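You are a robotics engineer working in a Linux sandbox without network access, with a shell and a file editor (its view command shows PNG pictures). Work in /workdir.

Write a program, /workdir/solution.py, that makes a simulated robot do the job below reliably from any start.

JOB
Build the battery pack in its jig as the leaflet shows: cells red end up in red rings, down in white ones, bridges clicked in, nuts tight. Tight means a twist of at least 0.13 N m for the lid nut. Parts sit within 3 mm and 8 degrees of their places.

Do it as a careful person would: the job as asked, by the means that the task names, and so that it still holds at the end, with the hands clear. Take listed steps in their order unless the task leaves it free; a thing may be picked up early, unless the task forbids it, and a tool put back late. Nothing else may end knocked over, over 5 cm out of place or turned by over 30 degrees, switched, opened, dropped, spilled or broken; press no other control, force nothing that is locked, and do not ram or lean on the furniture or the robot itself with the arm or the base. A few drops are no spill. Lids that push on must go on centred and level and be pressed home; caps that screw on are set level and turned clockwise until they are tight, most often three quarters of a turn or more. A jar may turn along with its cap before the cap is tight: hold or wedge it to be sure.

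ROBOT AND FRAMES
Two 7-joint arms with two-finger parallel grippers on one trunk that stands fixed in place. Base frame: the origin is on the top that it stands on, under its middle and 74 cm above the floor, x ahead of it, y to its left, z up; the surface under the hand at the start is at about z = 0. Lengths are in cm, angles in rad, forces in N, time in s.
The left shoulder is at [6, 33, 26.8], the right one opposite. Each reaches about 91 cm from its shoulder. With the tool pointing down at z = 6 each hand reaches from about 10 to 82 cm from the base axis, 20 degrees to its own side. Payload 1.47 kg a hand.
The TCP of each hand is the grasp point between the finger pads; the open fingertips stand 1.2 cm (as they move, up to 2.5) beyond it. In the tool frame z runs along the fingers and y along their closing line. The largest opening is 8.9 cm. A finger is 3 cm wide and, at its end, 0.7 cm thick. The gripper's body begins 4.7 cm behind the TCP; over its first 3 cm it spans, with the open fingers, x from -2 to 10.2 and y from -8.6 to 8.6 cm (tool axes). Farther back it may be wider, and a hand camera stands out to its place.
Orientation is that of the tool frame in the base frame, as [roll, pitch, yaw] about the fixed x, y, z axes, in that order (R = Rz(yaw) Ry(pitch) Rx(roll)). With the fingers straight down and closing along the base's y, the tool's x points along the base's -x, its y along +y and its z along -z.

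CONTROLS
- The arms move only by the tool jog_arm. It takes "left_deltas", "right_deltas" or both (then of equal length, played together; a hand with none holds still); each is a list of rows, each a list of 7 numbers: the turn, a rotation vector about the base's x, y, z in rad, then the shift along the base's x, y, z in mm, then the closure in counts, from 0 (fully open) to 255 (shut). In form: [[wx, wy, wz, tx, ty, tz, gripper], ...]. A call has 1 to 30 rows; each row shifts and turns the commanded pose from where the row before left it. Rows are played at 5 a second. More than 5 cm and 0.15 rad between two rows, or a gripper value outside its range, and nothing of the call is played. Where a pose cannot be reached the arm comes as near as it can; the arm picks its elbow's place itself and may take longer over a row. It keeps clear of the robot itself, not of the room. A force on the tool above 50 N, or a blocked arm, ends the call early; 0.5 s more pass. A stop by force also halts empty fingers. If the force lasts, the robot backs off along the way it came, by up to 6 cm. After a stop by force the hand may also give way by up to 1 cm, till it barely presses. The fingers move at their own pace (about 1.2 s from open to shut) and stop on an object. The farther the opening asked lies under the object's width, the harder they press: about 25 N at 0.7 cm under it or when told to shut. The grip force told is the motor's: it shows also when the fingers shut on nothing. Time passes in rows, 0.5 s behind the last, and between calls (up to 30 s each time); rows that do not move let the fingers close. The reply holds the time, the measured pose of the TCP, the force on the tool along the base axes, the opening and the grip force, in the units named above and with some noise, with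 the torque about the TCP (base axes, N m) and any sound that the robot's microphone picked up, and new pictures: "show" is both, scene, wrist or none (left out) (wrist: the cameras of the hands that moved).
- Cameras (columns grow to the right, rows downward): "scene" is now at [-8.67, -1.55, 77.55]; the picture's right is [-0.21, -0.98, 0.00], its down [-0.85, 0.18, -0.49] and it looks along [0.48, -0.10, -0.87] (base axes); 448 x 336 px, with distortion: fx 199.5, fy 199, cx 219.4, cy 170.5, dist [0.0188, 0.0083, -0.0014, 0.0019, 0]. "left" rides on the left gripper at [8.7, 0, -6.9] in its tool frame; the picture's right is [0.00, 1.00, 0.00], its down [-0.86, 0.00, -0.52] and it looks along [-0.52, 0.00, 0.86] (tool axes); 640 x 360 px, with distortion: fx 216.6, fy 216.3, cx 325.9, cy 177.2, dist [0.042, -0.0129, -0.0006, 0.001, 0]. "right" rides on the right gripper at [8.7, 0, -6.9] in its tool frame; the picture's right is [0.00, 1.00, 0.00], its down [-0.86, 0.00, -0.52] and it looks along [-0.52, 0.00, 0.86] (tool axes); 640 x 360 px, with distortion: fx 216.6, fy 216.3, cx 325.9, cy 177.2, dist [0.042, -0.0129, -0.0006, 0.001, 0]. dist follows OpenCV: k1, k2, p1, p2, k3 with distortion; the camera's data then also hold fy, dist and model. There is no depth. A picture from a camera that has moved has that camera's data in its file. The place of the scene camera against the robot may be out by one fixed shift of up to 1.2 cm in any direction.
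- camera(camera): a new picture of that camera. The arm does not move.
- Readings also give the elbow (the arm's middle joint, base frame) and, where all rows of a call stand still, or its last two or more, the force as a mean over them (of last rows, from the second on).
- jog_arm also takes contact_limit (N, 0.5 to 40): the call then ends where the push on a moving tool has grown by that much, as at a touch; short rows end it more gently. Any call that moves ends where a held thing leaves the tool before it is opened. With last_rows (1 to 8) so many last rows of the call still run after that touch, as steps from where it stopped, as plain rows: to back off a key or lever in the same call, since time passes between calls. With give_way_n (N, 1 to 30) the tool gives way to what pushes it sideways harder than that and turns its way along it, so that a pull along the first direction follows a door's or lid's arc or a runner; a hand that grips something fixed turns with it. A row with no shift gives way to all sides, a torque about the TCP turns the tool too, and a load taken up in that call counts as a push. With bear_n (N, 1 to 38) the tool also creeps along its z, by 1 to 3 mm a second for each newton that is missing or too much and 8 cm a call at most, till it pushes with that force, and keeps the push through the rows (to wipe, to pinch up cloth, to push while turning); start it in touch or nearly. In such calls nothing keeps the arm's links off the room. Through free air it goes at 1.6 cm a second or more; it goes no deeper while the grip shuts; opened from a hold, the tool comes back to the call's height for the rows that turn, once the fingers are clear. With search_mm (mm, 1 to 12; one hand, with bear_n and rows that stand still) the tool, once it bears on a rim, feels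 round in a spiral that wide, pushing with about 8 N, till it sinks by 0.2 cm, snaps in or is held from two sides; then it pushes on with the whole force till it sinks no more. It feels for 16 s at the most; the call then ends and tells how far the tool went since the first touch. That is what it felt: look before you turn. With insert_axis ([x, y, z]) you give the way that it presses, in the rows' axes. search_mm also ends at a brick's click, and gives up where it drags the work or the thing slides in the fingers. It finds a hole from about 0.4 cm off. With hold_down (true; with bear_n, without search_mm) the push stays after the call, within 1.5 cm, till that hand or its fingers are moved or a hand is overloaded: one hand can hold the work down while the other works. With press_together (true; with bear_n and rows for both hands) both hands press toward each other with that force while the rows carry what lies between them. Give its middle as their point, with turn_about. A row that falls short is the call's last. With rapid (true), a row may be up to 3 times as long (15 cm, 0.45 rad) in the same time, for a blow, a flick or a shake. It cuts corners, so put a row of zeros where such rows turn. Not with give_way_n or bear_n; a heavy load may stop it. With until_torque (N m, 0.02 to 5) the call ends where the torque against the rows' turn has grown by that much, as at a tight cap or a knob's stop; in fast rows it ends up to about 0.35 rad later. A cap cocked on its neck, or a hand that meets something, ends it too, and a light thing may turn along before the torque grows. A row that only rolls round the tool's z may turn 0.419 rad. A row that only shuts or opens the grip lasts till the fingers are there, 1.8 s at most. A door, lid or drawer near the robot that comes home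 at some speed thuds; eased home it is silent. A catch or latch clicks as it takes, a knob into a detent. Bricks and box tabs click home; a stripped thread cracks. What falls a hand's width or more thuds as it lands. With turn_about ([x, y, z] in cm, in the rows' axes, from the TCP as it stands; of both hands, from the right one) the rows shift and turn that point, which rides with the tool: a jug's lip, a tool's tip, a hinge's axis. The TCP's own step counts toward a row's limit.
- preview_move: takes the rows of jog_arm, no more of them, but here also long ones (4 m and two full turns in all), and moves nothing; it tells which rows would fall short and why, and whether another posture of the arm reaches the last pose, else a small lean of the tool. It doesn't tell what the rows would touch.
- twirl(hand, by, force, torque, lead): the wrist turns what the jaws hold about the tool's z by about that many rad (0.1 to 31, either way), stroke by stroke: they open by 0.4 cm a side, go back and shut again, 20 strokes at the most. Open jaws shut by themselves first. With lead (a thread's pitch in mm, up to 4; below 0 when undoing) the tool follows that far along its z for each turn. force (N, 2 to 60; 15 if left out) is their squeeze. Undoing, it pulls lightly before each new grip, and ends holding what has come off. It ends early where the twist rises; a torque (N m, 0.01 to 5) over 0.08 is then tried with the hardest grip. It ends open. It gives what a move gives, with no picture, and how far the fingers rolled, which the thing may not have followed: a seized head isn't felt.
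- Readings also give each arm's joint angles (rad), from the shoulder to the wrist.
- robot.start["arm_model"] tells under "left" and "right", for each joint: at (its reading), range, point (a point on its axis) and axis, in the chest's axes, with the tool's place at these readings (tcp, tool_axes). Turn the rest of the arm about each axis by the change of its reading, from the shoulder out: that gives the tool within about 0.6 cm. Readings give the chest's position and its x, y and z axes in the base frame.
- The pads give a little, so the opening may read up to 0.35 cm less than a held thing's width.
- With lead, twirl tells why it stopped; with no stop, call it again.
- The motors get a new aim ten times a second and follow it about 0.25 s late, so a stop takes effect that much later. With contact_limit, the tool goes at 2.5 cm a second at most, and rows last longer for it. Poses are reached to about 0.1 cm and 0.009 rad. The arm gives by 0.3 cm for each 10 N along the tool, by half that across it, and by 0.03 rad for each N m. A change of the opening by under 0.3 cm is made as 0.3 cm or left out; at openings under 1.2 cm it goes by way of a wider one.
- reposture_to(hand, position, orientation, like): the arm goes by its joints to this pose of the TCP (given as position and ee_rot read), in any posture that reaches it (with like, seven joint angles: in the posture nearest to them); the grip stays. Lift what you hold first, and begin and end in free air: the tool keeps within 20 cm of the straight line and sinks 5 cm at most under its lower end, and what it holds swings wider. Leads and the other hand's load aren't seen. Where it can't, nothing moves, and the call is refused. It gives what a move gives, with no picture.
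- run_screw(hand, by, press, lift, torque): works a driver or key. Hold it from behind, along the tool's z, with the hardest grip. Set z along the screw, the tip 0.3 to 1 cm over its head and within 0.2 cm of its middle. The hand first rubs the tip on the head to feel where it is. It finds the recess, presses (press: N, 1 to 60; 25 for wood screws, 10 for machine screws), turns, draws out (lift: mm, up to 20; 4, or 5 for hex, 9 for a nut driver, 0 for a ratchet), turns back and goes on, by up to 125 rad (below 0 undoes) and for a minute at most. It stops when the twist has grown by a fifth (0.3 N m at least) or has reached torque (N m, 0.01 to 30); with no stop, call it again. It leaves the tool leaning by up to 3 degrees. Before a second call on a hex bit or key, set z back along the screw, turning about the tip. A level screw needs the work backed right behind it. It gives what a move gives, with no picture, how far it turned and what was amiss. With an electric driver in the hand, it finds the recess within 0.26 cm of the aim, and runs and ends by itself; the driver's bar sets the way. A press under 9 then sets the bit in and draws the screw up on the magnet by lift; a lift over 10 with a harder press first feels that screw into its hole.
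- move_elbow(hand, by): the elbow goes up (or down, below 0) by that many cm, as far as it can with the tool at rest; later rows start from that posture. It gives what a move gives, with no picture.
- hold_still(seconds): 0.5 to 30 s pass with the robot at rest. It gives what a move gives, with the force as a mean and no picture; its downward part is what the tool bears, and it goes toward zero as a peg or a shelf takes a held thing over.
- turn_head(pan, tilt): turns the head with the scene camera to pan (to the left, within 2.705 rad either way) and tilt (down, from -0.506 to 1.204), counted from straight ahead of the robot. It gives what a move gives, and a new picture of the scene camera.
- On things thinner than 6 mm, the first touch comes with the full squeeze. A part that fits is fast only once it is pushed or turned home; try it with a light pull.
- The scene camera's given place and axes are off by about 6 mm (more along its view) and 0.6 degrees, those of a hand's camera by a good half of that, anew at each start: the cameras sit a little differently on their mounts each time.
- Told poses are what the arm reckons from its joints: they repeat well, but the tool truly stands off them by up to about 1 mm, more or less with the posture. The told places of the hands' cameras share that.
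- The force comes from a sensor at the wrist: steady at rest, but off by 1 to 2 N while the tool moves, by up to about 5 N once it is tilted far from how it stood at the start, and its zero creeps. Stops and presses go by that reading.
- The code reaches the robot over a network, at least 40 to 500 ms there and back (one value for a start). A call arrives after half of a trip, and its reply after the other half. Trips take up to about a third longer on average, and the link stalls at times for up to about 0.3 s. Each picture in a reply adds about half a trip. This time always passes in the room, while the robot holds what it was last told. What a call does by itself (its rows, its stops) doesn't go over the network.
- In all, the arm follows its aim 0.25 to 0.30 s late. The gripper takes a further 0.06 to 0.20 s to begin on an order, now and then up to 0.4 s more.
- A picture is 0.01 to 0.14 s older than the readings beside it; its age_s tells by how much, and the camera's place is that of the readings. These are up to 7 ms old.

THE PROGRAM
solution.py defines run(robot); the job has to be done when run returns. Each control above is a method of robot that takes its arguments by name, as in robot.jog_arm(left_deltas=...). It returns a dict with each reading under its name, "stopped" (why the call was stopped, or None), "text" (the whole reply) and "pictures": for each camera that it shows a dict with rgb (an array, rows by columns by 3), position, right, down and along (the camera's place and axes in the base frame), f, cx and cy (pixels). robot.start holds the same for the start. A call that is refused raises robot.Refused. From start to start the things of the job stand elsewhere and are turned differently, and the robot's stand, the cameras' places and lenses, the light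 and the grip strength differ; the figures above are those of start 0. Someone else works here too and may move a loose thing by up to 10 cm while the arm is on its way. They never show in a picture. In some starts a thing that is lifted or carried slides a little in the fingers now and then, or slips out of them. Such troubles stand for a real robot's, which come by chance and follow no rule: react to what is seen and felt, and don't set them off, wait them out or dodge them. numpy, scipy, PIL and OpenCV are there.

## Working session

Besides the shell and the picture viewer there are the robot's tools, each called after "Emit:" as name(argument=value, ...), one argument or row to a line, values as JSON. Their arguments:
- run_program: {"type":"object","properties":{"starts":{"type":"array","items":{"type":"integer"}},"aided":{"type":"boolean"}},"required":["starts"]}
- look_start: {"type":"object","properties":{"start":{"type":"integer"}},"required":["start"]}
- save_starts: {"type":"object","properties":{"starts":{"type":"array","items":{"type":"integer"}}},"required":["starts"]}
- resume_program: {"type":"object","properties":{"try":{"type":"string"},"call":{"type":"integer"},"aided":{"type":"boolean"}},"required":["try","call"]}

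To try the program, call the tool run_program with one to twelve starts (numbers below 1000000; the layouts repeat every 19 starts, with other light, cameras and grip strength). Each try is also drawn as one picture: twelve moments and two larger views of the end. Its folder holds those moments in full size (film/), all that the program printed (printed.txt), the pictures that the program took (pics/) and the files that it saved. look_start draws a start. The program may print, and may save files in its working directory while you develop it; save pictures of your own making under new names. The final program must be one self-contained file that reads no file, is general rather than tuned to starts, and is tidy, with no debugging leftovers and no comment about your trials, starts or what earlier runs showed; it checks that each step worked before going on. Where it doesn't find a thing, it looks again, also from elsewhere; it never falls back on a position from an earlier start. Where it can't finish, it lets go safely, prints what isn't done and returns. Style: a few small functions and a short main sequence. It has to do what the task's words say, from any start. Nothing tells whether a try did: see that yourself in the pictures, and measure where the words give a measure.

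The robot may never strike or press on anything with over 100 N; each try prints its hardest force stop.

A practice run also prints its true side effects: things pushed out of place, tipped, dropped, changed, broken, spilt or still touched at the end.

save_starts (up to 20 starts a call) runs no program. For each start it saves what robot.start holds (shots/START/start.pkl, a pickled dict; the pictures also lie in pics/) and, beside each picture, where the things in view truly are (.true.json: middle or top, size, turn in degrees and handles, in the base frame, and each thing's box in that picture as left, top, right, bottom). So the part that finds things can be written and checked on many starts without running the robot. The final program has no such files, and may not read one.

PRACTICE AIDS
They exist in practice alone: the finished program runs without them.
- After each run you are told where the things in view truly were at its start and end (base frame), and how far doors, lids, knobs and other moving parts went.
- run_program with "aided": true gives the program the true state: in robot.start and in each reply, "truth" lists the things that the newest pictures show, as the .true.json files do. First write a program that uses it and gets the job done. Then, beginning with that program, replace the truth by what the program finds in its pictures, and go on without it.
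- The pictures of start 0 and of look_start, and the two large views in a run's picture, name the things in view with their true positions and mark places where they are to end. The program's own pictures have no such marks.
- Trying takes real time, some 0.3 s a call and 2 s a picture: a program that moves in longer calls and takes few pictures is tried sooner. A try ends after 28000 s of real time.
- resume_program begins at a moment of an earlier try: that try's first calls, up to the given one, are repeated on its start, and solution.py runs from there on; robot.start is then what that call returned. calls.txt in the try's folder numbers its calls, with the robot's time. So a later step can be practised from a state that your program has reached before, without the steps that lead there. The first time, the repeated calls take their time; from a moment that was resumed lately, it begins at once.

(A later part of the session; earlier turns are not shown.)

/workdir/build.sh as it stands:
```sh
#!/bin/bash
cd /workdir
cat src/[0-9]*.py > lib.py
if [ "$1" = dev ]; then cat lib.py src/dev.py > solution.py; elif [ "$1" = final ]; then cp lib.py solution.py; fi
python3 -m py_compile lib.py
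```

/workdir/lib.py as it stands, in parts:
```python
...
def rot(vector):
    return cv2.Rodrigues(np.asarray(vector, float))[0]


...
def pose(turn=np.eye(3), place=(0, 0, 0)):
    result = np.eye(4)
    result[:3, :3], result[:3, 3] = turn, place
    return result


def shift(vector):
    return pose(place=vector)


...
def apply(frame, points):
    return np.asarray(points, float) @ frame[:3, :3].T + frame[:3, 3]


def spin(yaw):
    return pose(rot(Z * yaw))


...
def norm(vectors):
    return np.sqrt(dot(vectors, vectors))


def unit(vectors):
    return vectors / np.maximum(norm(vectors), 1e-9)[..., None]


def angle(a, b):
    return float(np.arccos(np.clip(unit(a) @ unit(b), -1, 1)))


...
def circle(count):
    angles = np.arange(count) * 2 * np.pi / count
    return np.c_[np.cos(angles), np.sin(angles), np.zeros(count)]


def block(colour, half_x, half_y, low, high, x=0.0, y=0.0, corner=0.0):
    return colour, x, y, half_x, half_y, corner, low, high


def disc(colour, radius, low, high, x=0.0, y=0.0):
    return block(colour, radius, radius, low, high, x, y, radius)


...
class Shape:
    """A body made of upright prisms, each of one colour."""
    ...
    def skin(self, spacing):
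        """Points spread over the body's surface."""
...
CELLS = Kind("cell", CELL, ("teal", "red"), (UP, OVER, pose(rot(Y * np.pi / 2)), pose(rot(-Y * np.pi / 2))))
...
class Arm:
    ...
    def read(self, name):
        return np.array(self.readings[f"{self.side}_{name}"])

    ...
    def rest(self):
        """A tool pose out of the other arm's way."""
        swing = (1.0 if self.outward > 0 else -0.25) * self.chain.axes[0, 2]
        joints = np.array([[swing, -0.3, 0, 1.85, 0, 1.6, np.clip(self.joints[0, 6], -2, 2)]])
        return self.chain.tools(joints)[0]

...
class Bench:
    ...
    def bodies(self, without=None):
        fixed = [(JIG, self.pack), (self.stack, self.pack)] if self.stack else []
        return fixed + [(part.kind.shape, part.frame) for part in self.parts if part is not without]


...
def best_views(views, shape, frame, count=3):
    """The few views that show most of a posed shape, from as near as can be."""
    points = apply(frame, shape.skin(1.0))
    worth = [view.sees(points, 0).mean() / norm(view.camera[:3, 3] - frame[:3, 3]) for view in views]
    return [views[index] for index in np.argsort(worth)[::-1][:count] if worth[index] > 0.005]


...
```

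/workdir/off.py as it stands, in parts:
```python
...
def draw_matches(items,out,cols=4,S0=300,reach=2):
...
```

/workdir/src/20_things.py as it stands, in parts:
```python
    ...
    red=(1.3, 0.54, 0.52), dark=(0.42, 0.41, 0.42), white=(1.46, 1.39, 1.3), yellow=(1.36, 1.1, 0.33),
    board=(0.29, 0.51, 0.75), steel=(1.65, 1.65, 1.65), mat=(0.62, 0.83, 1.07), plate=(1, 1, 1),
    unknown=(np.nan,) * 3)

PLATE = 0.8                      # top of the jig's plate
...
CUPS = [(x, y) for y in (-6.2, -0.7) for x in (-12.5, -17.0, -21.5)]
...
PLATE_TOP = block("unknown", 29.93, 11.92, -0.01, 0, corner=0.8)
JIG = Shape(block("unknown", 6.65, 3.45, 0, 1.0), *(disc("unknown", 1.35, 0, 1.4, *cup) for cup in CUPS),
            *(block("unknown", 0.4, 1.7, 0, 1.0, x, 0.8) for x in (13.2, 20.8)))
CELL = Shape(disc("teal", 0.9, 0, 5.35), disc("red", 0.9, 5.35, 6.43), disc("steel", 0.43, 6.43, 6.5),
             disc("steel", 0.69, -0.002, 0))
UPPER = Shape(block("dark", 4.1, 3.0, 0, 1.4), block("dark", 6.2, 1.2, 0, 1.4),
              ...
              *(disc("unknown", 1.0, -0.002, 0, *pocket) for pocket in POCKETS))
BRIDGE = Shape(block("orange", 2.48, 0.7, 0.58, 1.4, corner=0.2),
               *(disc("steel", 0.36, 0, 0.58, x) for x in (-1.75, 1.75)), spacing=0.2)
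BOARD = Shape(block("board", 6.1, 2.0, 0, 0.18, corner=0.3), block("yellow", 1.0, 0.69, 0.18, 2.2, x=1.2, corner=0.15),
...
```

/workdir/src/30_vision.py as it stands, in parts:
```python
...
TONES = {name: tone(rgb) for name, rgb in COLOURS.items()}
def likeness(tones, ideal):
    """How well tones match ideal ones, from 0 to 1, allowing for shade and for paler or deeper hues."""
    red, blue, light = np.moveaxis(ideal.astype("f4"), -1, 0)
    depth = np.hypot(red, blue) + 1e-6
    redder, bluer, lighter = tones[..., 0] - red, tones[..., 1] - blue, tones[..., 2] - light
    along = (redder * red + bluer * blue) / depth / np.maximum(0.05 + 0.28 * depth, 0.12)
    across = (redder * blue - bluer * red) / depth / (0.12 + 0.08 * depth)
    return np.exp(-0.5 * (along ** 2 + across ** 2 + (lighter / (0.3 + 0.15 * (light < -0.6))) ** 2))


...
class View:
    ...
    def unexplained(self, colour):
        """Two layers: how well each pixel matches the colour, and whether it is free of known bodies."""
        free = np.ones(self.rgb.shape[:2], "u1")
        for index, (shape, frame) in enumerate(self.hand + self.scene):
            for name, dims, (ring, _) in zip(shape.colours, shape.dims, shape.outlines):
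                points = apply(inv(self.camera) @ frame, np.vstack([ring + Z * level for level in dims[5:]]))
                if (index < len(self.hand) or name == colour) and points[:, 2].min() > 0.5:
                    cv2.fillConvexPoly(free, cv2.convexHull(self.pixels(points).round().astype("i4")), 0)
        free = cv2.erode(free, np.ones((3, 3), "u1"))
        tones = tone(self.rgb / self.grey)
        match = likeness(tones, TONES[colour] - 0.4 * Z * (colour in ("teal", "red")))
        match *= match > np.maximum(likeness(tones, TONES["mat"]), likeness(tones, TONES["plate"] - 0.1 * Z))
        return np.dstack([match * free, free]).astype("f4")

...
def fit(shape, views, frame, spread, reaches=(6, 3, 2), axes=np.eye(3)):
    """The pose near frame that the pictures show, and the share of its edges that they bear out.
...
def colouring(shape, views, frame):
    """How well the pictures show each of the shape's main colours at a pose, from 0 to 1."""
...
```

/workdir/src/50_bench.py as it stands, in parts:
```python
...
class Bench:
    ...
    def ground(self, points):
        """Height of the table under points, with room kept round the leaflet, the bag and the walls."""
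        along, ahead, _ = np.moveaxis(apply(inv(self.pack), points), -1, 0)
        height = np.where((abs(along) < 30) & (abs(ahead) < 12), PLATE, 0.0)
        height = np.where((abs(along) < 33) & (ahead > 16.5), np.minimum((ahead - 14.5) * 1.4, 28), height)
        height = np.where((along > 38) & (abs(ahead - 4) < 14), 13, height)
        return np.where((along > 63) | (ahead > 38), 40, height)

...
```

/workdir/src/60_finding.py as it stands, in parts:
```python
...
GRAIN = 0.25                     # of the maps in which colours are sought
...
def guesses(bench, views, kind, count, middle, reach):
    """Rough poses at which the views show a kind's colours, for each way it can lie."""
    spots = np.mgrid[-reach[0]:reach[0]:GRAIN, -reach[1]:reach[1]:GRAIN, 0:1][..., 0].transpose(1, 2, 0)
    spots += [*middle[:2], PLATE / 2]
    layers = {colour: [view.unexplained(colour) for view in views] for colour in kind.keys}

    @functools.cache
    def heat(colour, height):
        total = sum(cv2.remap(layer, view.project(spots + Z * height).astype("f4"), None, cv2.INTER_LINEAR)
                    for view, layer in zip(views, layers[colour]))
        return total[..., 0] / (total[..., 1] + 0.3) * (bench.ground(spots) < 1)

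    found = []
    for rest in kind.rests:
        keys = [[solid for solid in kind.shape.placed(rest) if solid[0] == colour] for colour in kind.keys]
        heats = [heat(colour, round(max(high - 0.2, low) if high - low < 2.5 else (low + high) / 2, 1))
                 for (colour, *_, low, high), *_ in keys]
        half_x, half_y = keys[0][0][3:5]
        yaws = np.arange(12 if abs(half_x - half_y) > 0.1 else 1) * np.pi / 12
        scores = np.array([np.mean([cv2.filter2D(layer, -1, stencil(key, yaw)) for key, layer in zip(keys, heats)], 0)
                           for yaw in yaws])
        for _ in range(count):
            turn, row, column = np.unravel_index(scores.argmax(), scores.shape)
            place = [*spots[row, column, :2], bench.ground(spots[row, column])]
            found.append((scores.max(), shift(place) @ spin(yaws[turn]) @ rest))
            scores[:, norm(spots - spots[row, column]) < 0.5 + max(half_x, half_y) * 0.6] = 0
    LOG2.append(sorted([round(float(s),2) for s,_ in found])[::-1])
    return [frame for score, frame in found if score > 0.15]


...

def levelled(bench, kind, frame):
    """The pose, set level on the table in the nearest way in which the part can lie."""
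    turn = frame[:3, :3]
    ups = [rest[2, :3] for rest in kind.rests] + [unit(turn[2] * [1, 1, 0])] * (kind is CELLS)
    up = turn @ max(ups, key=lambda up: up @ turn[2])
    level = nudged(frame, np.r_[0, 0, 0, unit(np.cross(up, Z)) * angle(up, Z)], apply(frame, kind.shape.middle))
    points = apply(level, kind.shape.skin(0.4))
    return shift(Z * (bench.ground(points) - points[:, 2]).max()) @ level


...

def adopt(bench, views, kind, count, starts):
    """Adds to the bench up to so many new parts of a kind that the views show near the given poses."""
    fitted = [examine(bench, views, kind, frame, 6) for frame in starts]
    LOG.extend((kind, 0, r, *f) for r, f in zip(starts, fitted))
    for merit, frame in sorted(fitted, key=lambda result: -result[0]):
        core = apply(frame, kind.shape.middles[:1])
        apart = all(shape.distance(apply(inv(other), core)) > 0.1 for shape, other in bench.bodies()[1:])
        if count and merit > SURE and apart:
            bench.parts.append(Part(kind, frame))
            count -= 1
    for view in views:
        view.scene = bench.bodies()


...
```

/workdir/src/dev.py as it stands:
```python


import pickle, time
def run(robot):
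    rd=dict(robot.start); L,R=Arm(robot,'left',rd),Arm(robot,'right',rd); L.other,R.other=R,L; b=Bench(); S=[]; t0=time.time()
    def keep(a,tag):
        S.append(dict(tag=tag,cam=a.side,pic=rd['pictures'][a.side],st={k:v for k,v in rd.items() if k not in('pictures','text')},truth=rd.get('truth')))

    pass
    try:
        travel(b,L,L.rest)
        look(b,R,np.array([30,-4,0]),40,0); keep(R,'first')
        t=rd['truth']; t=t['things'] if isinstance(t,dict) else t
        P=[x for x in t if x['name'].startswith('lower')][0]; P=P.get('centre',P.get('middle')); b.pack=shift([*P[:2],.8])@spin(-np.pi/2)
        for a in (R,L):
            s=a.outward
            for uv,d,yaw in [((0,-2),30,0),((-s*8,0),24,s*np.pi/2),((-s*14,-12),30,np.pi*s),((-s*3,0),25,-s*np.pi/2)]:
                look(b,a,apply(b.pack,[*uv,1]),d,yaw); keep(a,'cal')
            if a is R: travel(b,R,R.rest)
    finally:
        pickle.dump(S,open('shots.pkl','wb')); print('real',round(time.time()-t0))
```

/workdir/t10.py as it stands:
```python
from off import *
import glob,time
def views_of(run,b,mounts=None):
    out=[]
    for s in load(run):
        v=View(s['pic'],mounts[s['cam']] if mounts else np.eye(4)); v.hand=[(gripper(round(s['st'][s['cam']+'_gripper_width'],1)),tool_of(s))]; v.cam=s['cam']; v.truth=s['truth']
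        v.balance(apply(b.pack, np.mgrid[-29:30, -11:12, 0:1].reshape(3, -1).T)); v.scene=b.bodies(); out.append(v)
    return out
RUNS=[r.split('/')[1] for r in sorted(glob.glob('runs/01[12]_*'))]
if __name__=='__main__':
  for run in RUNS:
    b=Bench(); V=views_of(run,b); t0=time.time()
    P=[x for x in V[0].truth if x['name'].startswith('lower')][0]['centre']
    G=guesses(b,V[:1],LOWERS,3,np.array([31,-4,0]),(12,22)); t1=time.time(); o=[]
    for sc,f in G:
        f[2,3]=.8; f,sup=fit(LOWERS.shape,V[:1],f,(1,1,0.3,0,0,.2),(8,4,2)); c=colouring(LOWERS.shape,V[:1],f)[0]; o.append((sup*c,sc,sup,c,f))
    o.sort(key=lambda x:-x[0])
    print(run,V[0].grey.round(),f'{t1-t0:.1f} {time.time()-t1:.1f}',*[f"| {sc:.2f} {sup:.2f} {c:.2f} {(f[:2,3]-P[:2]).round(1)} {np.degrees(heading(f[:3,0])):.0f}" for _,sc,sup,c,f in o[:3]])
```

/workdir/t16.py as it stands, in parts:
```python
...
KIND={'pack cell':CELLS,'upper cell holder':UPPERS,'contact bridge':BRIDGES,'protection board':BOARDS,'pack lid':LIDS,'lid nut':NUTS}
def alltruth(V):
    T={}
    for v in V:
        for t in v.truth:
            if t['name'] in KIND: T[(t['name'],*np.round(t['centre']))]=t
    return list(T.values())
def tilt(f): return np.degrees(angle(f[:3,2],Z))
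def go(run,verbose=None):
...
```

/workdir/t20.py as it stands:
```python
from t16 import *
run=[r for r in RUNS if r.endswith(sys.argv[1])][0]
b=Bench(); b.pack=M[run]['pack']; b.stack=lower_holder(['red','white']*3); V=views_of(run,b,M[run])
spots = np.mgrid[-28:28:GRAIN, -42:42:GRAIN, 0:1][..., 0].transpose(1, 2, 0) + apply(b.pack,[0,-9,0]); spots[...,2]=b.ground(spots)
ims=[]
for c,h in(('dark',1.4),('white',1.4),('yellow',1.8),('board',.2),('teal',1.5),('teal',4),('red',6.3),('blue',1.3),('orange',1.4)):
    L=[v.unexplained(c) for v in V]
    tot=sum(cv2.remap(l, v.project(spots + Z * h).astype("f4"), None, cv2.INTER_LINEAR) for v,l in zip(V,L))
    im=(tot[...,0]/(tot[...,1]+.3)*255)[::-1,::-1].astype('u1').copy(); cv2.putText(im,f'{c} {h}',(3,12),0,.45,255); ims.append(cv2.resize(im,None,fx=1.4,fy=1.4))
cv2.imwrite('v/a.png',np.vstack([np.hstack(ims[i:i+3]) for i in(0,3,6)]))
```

```bash
cd /workdir && export OMP_NUM_THREADS=1 && python3 t16.py 24 bridge | cut -c1-600; python3 t16.py 21 cell | tail -n +15
```

```text
24 19s 12 bridge [24.4, -16.9, 1.5] t0: MISSED; bridge [24.5, -10.6, 1.5] t0: MISSED FALSE nut 0.40
[[0.57], [0.39, 0.31], [0.45, 0.39], [0.4, 0.26, 0.24, 0.24], [0.31, 0.31, 0.31, 0.31, 0.27, 0.26, 0.2, 0.2, 0.17, 0.17, 0.14, 0.13], [0.62, 0.61, 0.48, 0.48, 0.36, 0.35]]
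  0.00 [ 25.861 -21.745   1.5  ] t0 -> 0.70 [ 25.856 -21.637   1.5  ] t0
  0.00 [ 23.861 -21.495   1.5  ] t0 -> 0.24 [ 23.833 -21.273   1.5  ] t0
  0.00 [ 25.861 -21.995   1.5  ] t180 -> 0.42 [ 25.885 -21.627   2.196] t179
  0.00 [ 23.861 -21.745   1.5  ] t180 -> 0.12 [ 23.894 -21.477   1.5  ] t180
  0.00 [ 26.043 -22.069   1.5  ] t90 -> 0.46 [ 25.858 -21.892   1.778] t68
  0.00 [ 25.861 -21.445   1.5  ] t90 -> 0.37 [ 25.894 -21.62    1.5  ] t90
  0.00 [ 24.043 -21.569   1.5  ] t90 -> 0.23 [ 24.321 -21.931   1.5  ] t90
  0.00 [ 26.18  -21.421   1.5  ] t90 -> 0.37 [ 26.108 -21.656   1.5  ] t90
  0.00 [ 25.861 -22.045   1.5  ] t90 -> 0.30 [ 25.989 -22.22    1.5  ] t90
  0.00 [ 24.18  -20.921   1.5  ] t90 -> 0.26 [ 24.375 -21.353   1.5  ] t90
  0.00 [ 30.173 -44.155   3.249] t0 -> 0.04 [ 30.247 -44.037   3.249] t0
  0.00 [ 30.423 -46.655   3.181] t180 -> 0.00 [ 30.423 -46.655  16.181] t180
  0.00 [ 29.297 -48.341  13.883] t90 -> 0.00 [ 29.297 -48.341  13.883] t90
  0.00 [ 32.048 -43.718   0.883] t90 -> 0.06 [ 31.988 -43.857   0.883] t90
```

```bash
cd /workdir && export OMP_NUM_THREADS=1 && python3 t20.py 24
```

```text
(no output)
```

View /workdir/v/a.png

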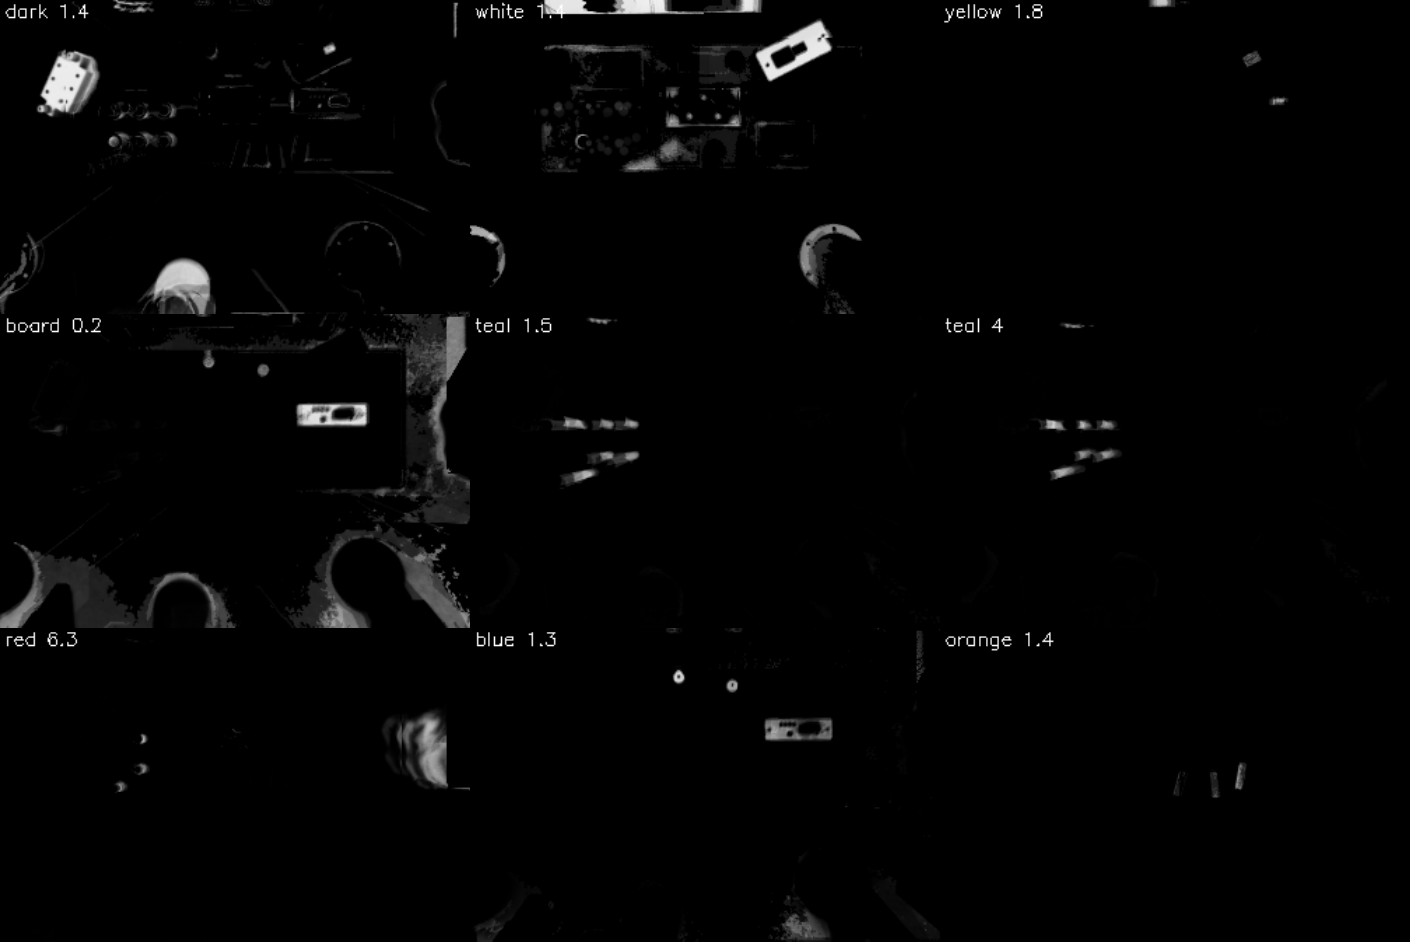

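```bash
cd /workdir && export OMP_NUM_THREADS=1 && python3 - <<'E'
p='src/30_vision.py'; s=open(p).read()
s=s.replace('''    red, blue, light = np.moveaxis(ideal.astype("f4"), -1, 0)
    depth = np.hypot(red, blue) + 1e-6
''','''    red, blue, light = np.moveaxis(ideal.astype("f4") + 1e-4, -1, 0)
    depth = np.hypot(red, blue)
''')
open(p,'w').write(s)
E
./build.sh && time python3 t16.py
```

```text
22 17s 14 cell [22.3, 8.0, 4.1] t180: e=0.13 t180 m=0.39; cell [27.8, 8.0, 4.1] t180: e=0.14 t180 m=0.40; board [29.0, -20.2, 2.5] t18: e=0.41 t16 m=0.74; bridge [21.8, -29.3, 1.5] t0: e=0.78 t8 m=0.79; bridge [17.4, -11.5, 1.3] t9: e=0.47 t8 m=0.82; bridge [22.4, -1.5, 1.5] t0: e=0.48 t3 m=0.74 FALSE lid 0.34 nut 0.39
21 19s 13 cell [19.0, 24.9, 0.9] t90: MISSED; bridge [8.8, -13.7, 0.7] t0: e=0.43 t2 m=0.74 FALSE lid 0.41 nut 0.46
23 20s 14  FALSE lid 0.34
24 21s 14  FALSE nut 0.40
25 18s 14  FALSE lid 0.28 nut 0.34
26 19s 14  FALSE lid 0.35
28 19s 14 cell [22.3, 8.0, 4.1] t180: e=0.16 t180 m=0.35; nut [41.2, -7.1, 1.0] t45: e=0.24 t0 m=0.51 FALSE lid 0.37 nut 0.54
29 19s 14  FALSE lid 0.43 nut 0.40
30 18s 14 cell [32.8, 22.0, 4.1] t180: e=0.22 t180 m=0.40; bridge [19.3, -20.1, 0.9] t6: e=0.20 t18 m=0.80; bridge [26.1, 2.7, 1.5] t0: e=0.20 t14 m=0.80 FALSE lid 0.40
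33 18s 14 cell [27.3, 8.0, 4.1] t180: e=0.13 t180 m=0.37 FALSE nut 0.37
34 18s 14 nut [46.4, -9.6, 1.0] t38: e=0.16 t0 m=0.50 FALSE lid 0.22 nut 0.35
35 20s 13 bridge [14.7, -13.9, 0.7] t90: MISSED; bridge [25.9, -6.6, 1.5] t0: e=0.31 t7 m=0.80 FALSE lid 0.33
36 19s 13 bridge [19.4, -30.2, 0.7] t180: MISSED FALSE lid 0.40 nut 0.33
37 20s 14 bridge [20.0, -0.5, 0.7] t90: e=0.04 t90 m=0.31 FALSE lid 0.40
38 18s 14 cell [32.8, 8.0, 4.1] t180: e=0.18 t180 m=0.35; board [32.3, -31.1, 2.3] t6: e=0.72 t0 m=0.54 FALSE lid 0.29 nut 0.35
real	2m28.032s
user	4m15.110s
sys	0m9.566s
```

```bash
cd /workdir && export OMP_NUM_THREADS=1 && cat > t22.py <<'E'
from t19 import *
from multiprocessing import Pool
def f(a):
    n,name,c=a
    b,V,log=go([r for r in RUNS if r.endswith(n)][0]); T=alltruth(V); it=[]
    for v in V: v.scene=b.bodies()[:2]
    L=[l for l in log if l[0].name==name and norm(apply(l[4],l[0].shape.middle)-c)<3]; L.sort(key=lambda l:-l[3])
    print(n,[(round(l[3],2),round(tilt(l[4])),apply(l[4],l[0].shape.middle).round(1)) for l in L])
    print('  false',[(l[0].name,round(l[3],2),apply(l[4],l[0].shape.middle).round()) for l in log if l[3]>.25 and min(norm(apply(l[4],l[0].shape.middle)-t['centre']) for t in T)>4])
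    k=[k for k in KIND.values() if k.name==name][0]; g=L[0][4] if L else shift(c)
    for v in best_views(V,k.shape,g): 
        v.hand=[]; v.scene=[]; it.append((v,k.shape,g,n))
    return it
I=Pool(2).map(f,[('35','bridge',[14.7,-13.9,.7]),('36','bridge',[19.4,-30.2,.7]),('37','bridge',[20,-.5,.7]),('28','nut',[41.2,-7.1,1]),('21','cell',[19,24.9,.9]),('38','board',[32.3,-31.1,2.3])],1)
draw_matches(sum(I,[]),'v/a.png',6,250)
E
python3 t22.py | grep -v "^[0-9]* [0-9]*s"
```

```text
35 [(0.27, 90, array([ 14.2, -14.1,   0.7])), (0.2, 90, array([ 14.8, -13.9,   0.7])), (0.01, 180, array([ 14.4, -14. ,   0.7]))]
  false [('lid', 0.33, array([37., -7.,  2.]))]
36 []
  false [('lid', 0.4, array([ 43., -28.,   2.])), ('nut', 0.33, array([ 33., -23.,   1.]))]
28 [(0.51, 0, array([41.4, -7. ,  1. ])), (0.0, 180, array([41.4, -7. ,  1.4]))]
  false [('lid', 0.37, array([ 37., -30.,   2.])), ('nut', 0.54, array([ 27., -19.,   1.]))]
37 [(0.31, 90, array([20. , -0.5,  0.7])), (0.21, 0, array([20. , -0.5,  0.7])), (0.2, 90, array([19.4, -0.5,  0.7])), (0.02, 180, array([19.7, -0.4,  0.7]))]
  false [('lid', 0.4, array([ 41., -12.,   2.]))]
21 [(0.24, 90, array([18.9, 25.1,  0.9])), (0.02, 0, array([19.3, 23.8,  3.2])), (0.02, 90, array([19. , 23.1,  1.7]))]
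  false [('lid', 0.41, array([ 36., -22.,   2.])), ('nut', 0.46, array([ 28., -33.,   1.]))]
38 [(0.54, 0, array([ 31.9, -31.6,   1.9])), (0.39, 0, array([ 32.6, -29.2,   1.9]))]
  false [('lid', 0.29, array([ 45., -17.,   2.])), ('nut', 0.35, array([ 32., -27.,   1.]))]
```

View /workdir/v/a.png

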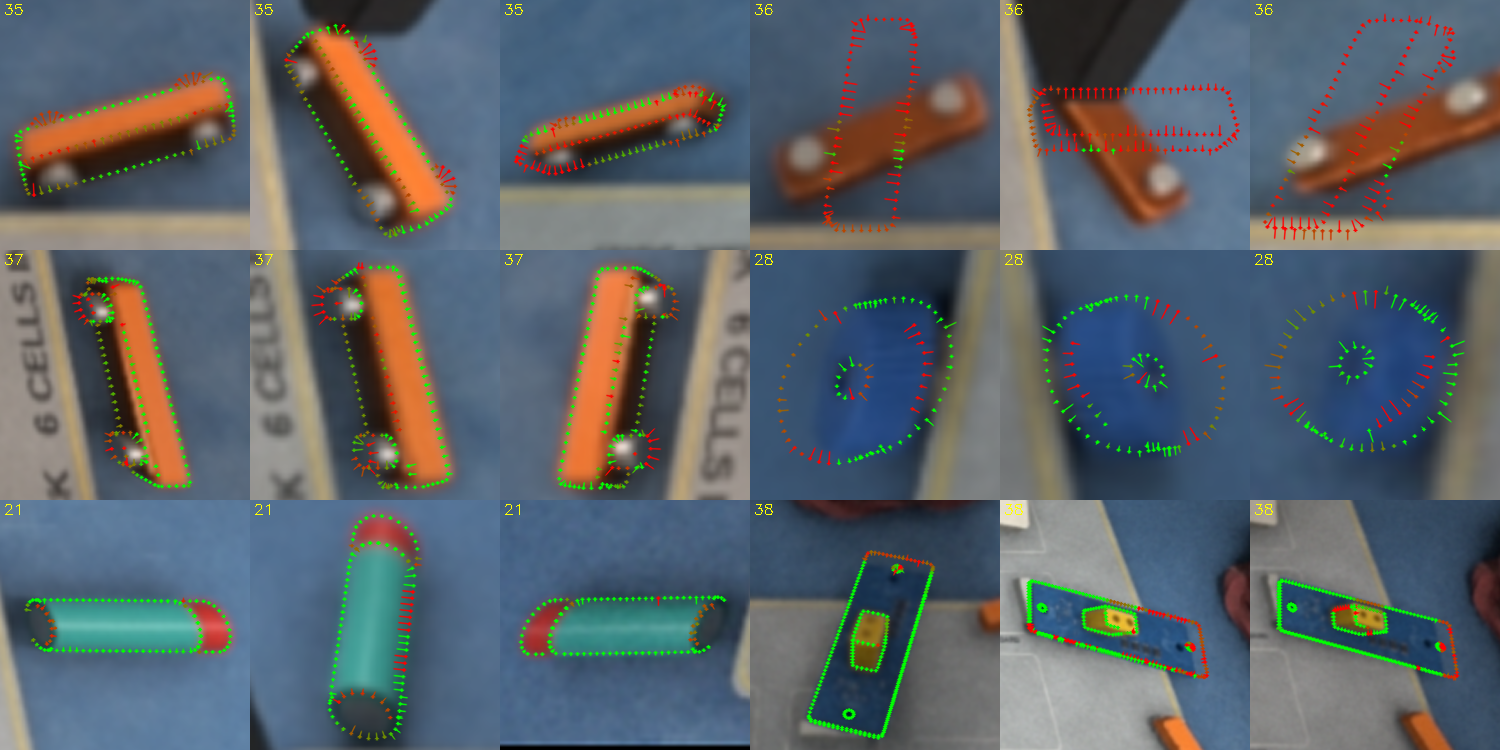

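```bash
cd /workdir && export OMP_NUM_THREADS=1 && python3 - <<'E'
p='src/20_things.py'; s=open(p).read()
s=s.replace("steel=(1.65, 1.65, 1.65), mat=(0.62, 0.83, 1.07), plate=(1, 1, 1),\n    unknown=(np.nan,) * 3)","rust=(0.8, 0.42, 0.24), mat=(0.62, 0.83, 1.07), plate=(1, 1, 1),\n    steel=(np.nan,) * 3, unknown=(np.nan,) * 3)")
s=s.replace('''BRIDGE = Shape(block("orange", 2.48, 0.7, 0.58, 1.4, corner=0.2),
               *(disc("steel", 0.36, 0, 0.58, x) for x in (-1.75, 1.75)), spacing=0.2)''','''BRIDGE = Shape(block("orange", 2.48, 0.7, 0.58, 1.4, corner=0.2), block("rust", 2.48, 0.7, 0.578, 0.58, corner=0.2),
               *(disc("steel", 0.36, 0, 0.578, x) for x in (-1.75, 1.75)), spacing=0.2)''')
s=s.replace('''JIG = Shape(block("unknown", 6.65, 3.45, 0, 1.0), *(disc("unknown", 1.35, 0, 1.4, *cup) for cup in CUPS),
            *(block("unknown", 0.4, 1.7, 0, 1.0, x, 0.8) for x in (13.2, 20.8)))''','''STANDS = [block("unknown", 0.4, 1.7, 0, 1.0, x, 0.8) for x in (13.2, 20.8)]
JIG = Shape(block("unknown", 6.65, 3.45, 0, 1.0), *(disc("unknown", 1.35, 0, 1.4, *cup) for cup in CUPS), *STANDS)''')
open(p,'w').write(s)
p='src/30_vision.py'; s=open(p).read()
s=s.replace('''        match = likeness(tones, TONES[colour] - 0.4 * Z * (colour in ("teal", "red")))
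''','''        shades = (0, 0.6) if colour in ("teal", "red", "orange") else (0,)
        match = np.max([likeness(tones, TONES[colour] - shade * Z) for shade in shades], 0)
''')
open(p,'w').write(s)
p='src/50_bench.py'; s=open(p).read()
s=s.replace('''        height = np.where((abs(along) < 33) & (ahead > 16.5)''','''        for _, x, y, half_x, half_y, _, _, high in STANDS:
            height = np.where((abs(along - x) < half_x) & (abs(ahead - y) < half_y), PLATE + high, height)
        height = np.where((abs(along) < 33) & (ahead > 16.5)''')
open(p,'w').write(s)
p='src/60_finding.py'; s=open(p).read()
s=s.replace("(bench.ground(spots) < 1)","(bench.ground(spots) < 2)")
a=s.index('def levelled('); b=s.index('def adopt')
s=s[:a]+'''def settled(bench, kind, frame):
    """The pose in which a part comes to rest if it is laid level where it is, the nearest way up."""
    turn, middle = frame[:3, :3], apply(frame, kind.shape.middle)
    ups = [rest[2, :3] for rest in kind.rests] + [unit(turn[2] * [1, 1, 0])] * (kind is CELLS)
    up = turn @ max(ups, key=lambda up: up @ turn[2])
    turn = rot(unit(np.cross(up, Z)) * angle(up, Z)) @ turn
    points = kind.shape.skin(0.2) - kind.shape.middle
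    points = points[points @ turn[2] < max(0, (points @ turn[2]).min() + 0.9)]
    for step in (0.1, 0.03, 0.01):
        tips = Rotation.from_rotvec(np.vstack([0 * Z, circle(12) * step])).as_matrix()
        for _ in range(8):
            offsets = points @ (tips @ turn).swapaxes(1, 2)
            heights = (bench.ground(offsets + middle) - offsets[..., 2]).max(1) + 0.02 * step * (np.arange(13) > 0)
            turn, middle[2] = tips[heights.argmin()] @ turn, heights.min()
            if not heights.argmin():
                break
    return pose(turn, middle - turn @ kind.shape.middle)


def examine(bench, views, kind, frame, reach):
    """Fits a part within reach pixels of a pose, at rest on the table if it may be. Gives a merit and its pose."""
    views, support = best_views(views, kind.shape, frame), 0.0
    for reaches in ((reach, reach // 2 + 1), (2, 2)) * bool(views):
        frame, support = fit(kind.shape, views, settled(bench, kind, frame), (0.6, 0.6, 0, 0, 0, 0.25), reaches)
    merit = support * colouring(kind.shape, views, frame)
    if merit < 0.08:
        return merit, frame
    free, support = fit(kind.shape, views, frame, (0.4, 0.4, 0.4, 0.25, 0.25, 0.2), (reach, reach // 2 + 1, 3, 2))
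    free_merit = support * colouring(kind.shape, views, free)
    return (merit, frame) if merit > free_merit - 0.15 else (free_merit, free)


'''+s[b:]
open(p,'w').write(s)
E
./build.sh && time python3 t16.py | sed 's/FALSE.*//'
```

```text
21 23s 14  
22 23s 14 cell [22.3, 8.0, 4.1] t180: e=0.14 t180 m=0.31; cell [27.8, 17.0, 4.1] t180: e=0.13 t180 m=0.35; cell [27.8, 8.0, 4.1] t180: e=0.10 t180 m=0.34; bridge [21.8, -29.3, 1.5] t0: e=0.78 t8 m=0.79; bridge [17.4, -11.5, 1.3] t9: e=0.20 t14 m=0.71 
23 22s 14 cell [22.3, 18.0, 4.1] t180: e=0.12 t180 m=0.34; cell [27.8, 27.0, 4.1] t180: e=0.11 t180 m=0.39; cell [27.8, 18.0, 4.1] t180: e=0.11 t180 m=0.35; board [29.3, -11.5, 2.9] t0: e=2.68 t9 m=0.46; bridge [16.0, -4.0, 1.2] t36: e=0.41 t32 m=0.84; bridge [15.7, -19.3, 1.2] t13: e=0.23 t19 m=0.70 
24 23s 14 cell [27.3, 3.0, 4.1] t180: e=0.16 t180 m=0.36; cell [32.8, 12.0, 4.1] t180: e=0.24 t180 m=0.37; cell [32.8, 3.0, 4.1] t180: e=0.21 t180 m=0.39; board [34.3, -26.5, 2.9] t0: e=2.80 t9 m=0.33 
25 22s 14 cell [27.3, 3.0, 4.1] t180: e=0.15 t180 m=0.35; cell [32.8, 12.0, 4.1] t180: e=0.06 t180 m=0.32; board [34.3, -26.5, 2.9] t0: e=2.60 t9 m=0.48 
26 22s 14 cell [32.8, 27.0, 4.1] t180: e=0.19 t180 m=0.39 
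28 21s 13 cell [22.3, 8.0, 4.1] t180: MISSED; cell [27.8, 17.0, 4.1] t180: e=0.16 t180 m=0.36; cell [27.8, 8.0, 4.1] t180: e=0.10 t180 m=0.37; nut [41.2, -7.1, 1.0] t45: e=0.37 t12 m=0.52 
29 22s 14 bridge [17.5, -26.5, 1.3] t9: e=0.18 t13 m=0.79 
30 19s 14 cell [27.3, 13.0, 4.1] t180: e=0.09 t180 m=0.38; cell [32.8, 22.0, 4.1] t180: e=0.20 t180 m=0.30; cell [32.8, 13.0, 4.1] t180: e=0.11 t180 m=0.36; bridge [26.1, 2.7, 1.5] t0: e=0.20 t13 m=0.81 
33 19s 14 cell [27.3, 8.0, 4.1] t180: e=0.09 t180 m=0.30; cell [32.8, 17.0, 4.1] t180: e=0.17 t180 m=0.35; cell [32.8, 8.0, 4.1] t180: e=0.15 t180 m=0.38; board [34.3, -21.5, 2.9] t0: e=2.45 t0 m=0.41 
34 23s 14 cell [27.3, 3.0, 4.1] t180: e=0.24 t180 m=0.35; cell [32.8, 3.0, 4.1] t180: e=0.16 t180 m=0.35; nut [46.4, -9.6, 1.0] t38: e=0.37 t0 m=0.46 
35 20s 14 cell [22.3, 18.0, 4.1] t180: e=0.07 t180 m=0.39; cell [27.8, 27.0, 4.1] t180: e=0.07 t180 m=0.31; cell [27.8, 18.0, 4.1] t180: e=0.09 t180 m=0.40; board [29.3, -16.6, 2.8] t8: e=2.44 t7 m=0.36 
36 19s 14 cell [32.8, 12.0, 4.1] t180: e=0.08 t180 m=0.36; cell [32.8, 3.0, 4.1] t180: e=0.05 t180 m=0.38; board [34.3, -26.5, 2.9] t0: e=2.56 t9 m=0.49 
37 21s 14 cell [27.3, 13.0, 4.1] t180: e=0.13 t180 m=0.40; bridge [20.0, -0.5, 0.7] t90: e=0.29 t61 m=0.67 
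38 17s 14 cell [27.3, 8.0, 4.1] t180: e=0.13 t180 m=0.38; cell [32.8, 17.0, 4.1] t180: e=0.06 t180 m=0.40; cell [32.8, 8.0, 4.1] t180: e=0.11 t180 m=0.31; bridge [22.3, -10.8, 1.5] t0: e=0.39 t48 m=0.47; bridge [24.0, -33.0, 1.5] t0: e=0.56 t0 m=0.67; nut [45.4, -4.5, 1.5] t0: e=0.34 t14 m=0.62 
real	2m48.778s
user	4m56.178s
sys	0m5.675s
```

```bash
cd /workdir && export OMP_NUM_THREADS=1 && sed -i 's/disc("steel", 0.69, -0.002, 0)/disc("steel", 0.8, -0.002, 0)/' src/20_things.py && ./build.sh && python3 t16.py 24 board | tail -n 2; python3 t16.py 38 bridge | cut -c1-300| grep -v "^\[\["; python3 t16.py 28 cell | cut -c1-300 | head -14
```

```text
  0.00 [ 34.611 -29.745   1.899] t0 -> 0.33 [ 34.578 -29.288   2.8  ] t9
  0.00 [ 34.611 -27.495   1.899] t0 -> 0.33 [ 34.552 -27.697   2.899] t0
38 20s 14 cell [27.3, 8.0, 4.1] t180: e=0.19 t180 m=0.35; cell [32.8, 8.0, 4.1] t180: e=0.21 t180 m=0.37; bridge [22.3, -10.8, 1.5] t0: e=0.39 t48 m=0.47; bridge [24.0, -33.0, 1.5] t0: e=0.56 t0 m=0.67; nut [45.4, -4.5, 1.5] t0: e=0.34 t14 m=0.62 FALSE lid 0.23 nut 0.36
  0.00 [ 23.521 -32.878   1.5  ] t0 -> 0.67 [ 23.5   -32.738   1.5  ] t0
  0.00 [ 22.021 -10.628   1.5  ] t0 -> 0.46 [ 22.163 -10.603   1.5  ] t0
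  0.00 [ 31.021 -14.628   1.5  ] t0 -> 0.52 [ 30.995 -14.592   1.5  ] t0
  0.00 [ 23.521 -33.378   1.5  ] t180 -> 0.31 [ 23.664 -33.208   1.5  ] t180
  0.00 [ 22.021 -10.878   1.5  ] t180 -> 0.14 [ 22.015 -10.605   1.5  ] t180
  0.00 [ 31.021 -14.878   1.5  ] t180 -> 0.17 [ 31.062 -14.753   1.5  ] t180
  0.00 [ 21.947 -10.697   1.5  ] t90 -> 0.45 [ 21.769 -10.671   1.5  ] t90
  0.00 [ 30.766 -14.633   1.5  ] t90 -> 0.45 [ 30.72  -14.806   1.5  ] t90
  0.00 [ 23.452 -32.554   1.5  ] t90 -> 0.62 [ 23.777 -32.565   1.837] t39
  0.00 [ 22.345 -10.559   1.5  ] t90 -> 0.47 [ 22.432 -10.574   1.787] t48
  0.00 [ 31.276 -14.373   1.5  ] t90 -> 0.08 [ 31.127 -14.398   1.5  ] t90
  0.00 [ 23.84  -33.202   1.5  ] t90 -> 0.55 [ 23.801 -33.211   1.5  ] t90
28 19s 14 cell [22.3, 8.0, 4.1] t180: e=0.19 t180 m=0.33; nut [41.2, -7.1, 1.0] t45: e=0.37 t12 m=0.52 FALSE lid 0.37 nut 0.48
[[0.7], [0.65, 0.49], [0.56, 0.47], [0.34, 0.25, 0.25, 0.23], [0.78, 0.77, 0.71, 0.71, 0.71, 0.7, 0.7, 0.69, 0.69, 0.68, 0.67, 0.64], [0.67, 0.66, 0.52, 0.52, 0.33, 0.32]]
  0.00 [22.16   8.053  4.049] t0 -> 0.01 [22.389  7.888  4.049] t0
  0.00 [22.16   8.053  3.981] t180 -> 0.33 [22.23   8.167  4.051] t180
  0.00 [22.143 12.553  4.049] t0 -> 0.58 [22.142 12.607  4.049] t0
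  0.00 [22.143 12.553  3.981] t180 -> 0.13 [22.13  12.599  4.051] t180
  0.00 [22.125 17.053  4.049] t0 -> 0.00 [22.1   17.106  4.049] t0
  0.00 [22.125 17.053  3.981] t180 -> 0.00 [22.084 17.147  4.051] t180
  0.00 [27.66   8.074  4.049] t0 -> 0.01 [27.774  8.417  4.049] t0
  0.00 [27.66   8.074  3.981] t180 -> 0.46 [27.735  8.189  4.051] t180
  0.00 [27.643 12.574  4.049] t0 -> 0.56 [27.66  12.626  4.049] t0
  0.00 [27.643 12.574  3.981] t180 -> 0.12 [27.76  13.086  4.051] t180
  0.00 [27.625 17.074  4.049] t0 -> 0.01 [27.676 17.468  4.049] t0
  0.00 [27.625 17.074  3.981] t180 -> 0.46 [27.653 17.207  4.051] t180
```

```bash
cd /workdir && export OMP_NUM_THREADS=1 && python3 - <<'E'
p='src/60_finding.py'; s=open(p).read()
s=s.replace('''    spots += [*middle[:2], PLATE / 2]
''','''    spots += middle
    ground = bench.ground(spots)
    spots[..., 2] = cv2.dilate(np.where(ground < 2, ground, 0), np.ones([int(1.3 * kind.shape.high[0] / GRAIN)] * 2))
''').replace("(bench.ground(spots) < 2)","(ground < 2)")
s=s.replace('''            place = [*spots[row, column, :2], bench.ground(spots[row, column])]
            found.append((scores.max(), shift(place) @ spin(yaws[turn]) @ rest))''','''            found.append((scores.max(), shift(spots[row, column]) @ spin(yaws[turn]) @ rest))''')
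open(p,'w').write(s)
E
./build.sh; cat t11.py; python3 t11.py; time python3 t16.py | sed 's/FALSE.*//; s/cell [^;]*t180: e=0.[012][^;]*;*//g'
```

```text
from t10 import *
class A: pass
M={}
for run in RUNS:
    b=Bench(); V=views_of(run,b); t0=time.time()
    P=np.array([x for x in V[0].truth if x['name'].startswith('lower')][0]['centre'])
    sc=find_pack(b,V[0]); t1=time.time(); red=ring_colours(V[0],b.pack)
    print(run[-2:],f'{sc:.2f}',(b.pack[:2,3]-P[:2]).round(2),f'{np.degrees(heading(b.pack[:3,0])):.1f}',end='')
    b.stack=lower_holder(['red' if r>.3 else 'white' for r in red]); V=views_of(run,b); M[run]={}
    for side in('right','left'):
        a=A(); a.mount=np.eye(4); W=[v for v in V if v.cam==side]; sup=calibrate(b,a,W); M[run][side]=a.mount; M[run]['pack']=b.pack
        e=[(fit(b.stack,[v],b.pack,(.2,.2,0,0,0,.02),(2,2))[0]-b.pack)[:2,3] for v in W]
        print(f' | {sup:.2f}',(b.pack[:2,3]-P[:2]).round(2),f'{np.degrees(heading(b.pack[:3,0])):.1f}',a.mount[:3,3].round(2),f'{abs(np.array(e)).max():.2f}',end='')
    print(f' {t1-t0:.1f} {time.time()-t1:.1f}')
pickle.dump(M,open('mounts.pkl','wb'))
21 0.47 [-0.17  0.04] -90.3 | 0.81 [-0.03  0.1 ] -89.8 [ 0.15  0.22 -0.15] 0.08 | 0.81 [-0.08  0.1 ] -90.0 [0.26 0.15 0.01] 0.03 0.2 1.8
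22 0.53 [-0.28 -0.37] -89.8 | 0.81 [-0.01 -0.09] -89.8 [ 0.21  0.34 -0.05] 0.03 | 0.78 [-0.06  0.02] -90.1 [ 0.03 -0.3  -0.19] 0.09 0.2 1.2
23 0.51 [ 0.08 -0.02] -90.2 | 0.80 [ 0.08 -0.05] -90.0 [-0.17 -0.01 -0.37] 0.06 | 0.78 [0.19 0.05] -89.9 [ 0.03  0.05 -0.14] 0.03 0.2 1.2
24 0.50 [-0.63 -0.16] -89.9 | 0.76 [-0.11 -0.04] -89.9 [-0.15  0.32 -0.18] 0.05 | 0.79 [ 0.11 -0.17] -89.5 [-0.14  0.08 -0.05] 0.05 0.3 1.9
25 0.62 [-0.34  0.04] -90.2 | 0.78 [ 0.02 -0.04] -90.0 [-0.13  0.07  0.05] 0.04 | 0.78 [-0.05  0.1 ] -90.0 [ 0.04  0.03 -0.85] 0.05 0.2 1.5
26 0.55 [0.31 0.39] -90.2 | 0.76 [-0.03  0.02] -90.0 [-0.1  -0.01  0.2 ] 0.05 | 0.78 [ 0.03 -0.13] -90.2 [ 0.27 -0.1  -0.16] 0.03 0.3 1.8
28 0.51 [ 0.11 -0.15] -90.4 | 0.78 [-0.02  0.06] -89.9 [ 0.23 -0.21  0.01] 0.07 | 0.80 [-0.09  0.08] -89.8 [ 0.54  0.11 -0.15] 0.03 0.2 1.3
29 0.49 [-0.3  -0.17] -90.5 | 0.79 [-0.02 -0.09] -89.9 [0.12 0.08 0.01] 0.02 | 0.80 [ 0.04 -0.04] -90.0 [ 0.14 -0.09 -0.36] 0.02 0.2 1.3
30 0.54 [-0.3  -0.42] -90.1 | 0.79 [-0.02 -0.04] -89.9 [ 0.64 -0.07  0.22] 0.05 | 0.82 [ 0.14 -0.04] -90.1 [ 0.26  0.1  -0.18] 0.02 0.2 1.2
33 0.61 [-0.13  0.23] -89.4 | 0.76 [-0.03  0.04] -89.8 [-0.19  0.07 -0.05] 0.04 | 0.81 [-0.15 -0.09] -90.1 [-0.05  0.05 -0.4 ] 0.03 0.2 1.4
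34 0.60 [ 0.1  -0.19] -89.7 | 0.77 [0.04 0.06] -90.0 [ 0.07 -0.02  0.11] 0.05 | 0.81 [-0.19  0.15] -90.3 [ 0.05 -0.06  0.6 ] 0.02 0.2 1.2
35 0.48 [-0.26 -0.27] -90.4 | 0.80 [0.05 0.05] -90.1 [0.3  0.29 0.69] 0.04 | 0.79 [-0.18  0.07] -90.3 [ 0.19  0.28 -0.09] 0.04 0.2 1.5
36 0.61 [-0.18  0.18] -89.8 | 0.78 [-0.03  0.05] -89.9 [0.04 0.17 0.18] 0.06 | 0.83 [0.   0.09] -90.0 [ 0.12 -0.    0.21] 0.04 0.3 1.9
37 0.57 [ 0.63 -0.04] -89.7 | 0.79 [0.   0.08] -89.8 [ 0.15 -0.15 -0.57] 0.04 | 0.81 [-0.08  0.04] -89.9 [0.22 0.09 0.17] 0.01 0.4 1.8
38 0.49 [-0.02  0.14] -90.5 | 0.74 [0.   0.11] -90.5 [ 0.03 -0.25 -0.42] 0.05 | 0.79 [-0.23  0.02] -90.6 [ 0.26 -0.08 -0.28] 0.04 0.3 1.3
22 19s 14  bridge [21.8, -29.3, 1.5] t0: e=0.73 t8 m=0.78; bridge [17.4, -11.5, 1.3] t9: e=0.20 t14 m=0.71 
21 19s 14  
23 20s 14 bridge [16.0, -4.0, 1.2] t36: e=0.40 t33 m=0.84; bridge [15.7, -19.3, 1.2] t13: e=0.22 t19 m=0.69 
24 22s 14 
25 21s 14  
26 23s 14  
28 23s 14  nut [41.2, -7.1, 1.0] t45: e=0.37 t12 m=0.52 
29 24s 14  
30 23s 14  bridge [26.1, 2.7, 1.5] t0: e=0.20 t14 m=0.80 
33 24s 14 
34 24s 14  nut [46.4, -9.6, 1.0] t38: e=0.36 t0 m=0.51 
35 24s 14  
36 25s 14  
37 25s 14 bridge [14.5, -14.0, 0.7] t0: e=0.53 t90 m=0.50; bridge [20.0, -0.5, 0.7] t90: e=0.31 t62 m=0.66 
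38 21s 14   bridge [24.0, -33.0, 1.5] t0: e=0.43 t0 m=0.73; nut [45.4, -4.5, 1.5] t0: e=0.14 t12 m=0.65 
real	2m56.414s
user	5m12.530s
sys	0m5.217s
```

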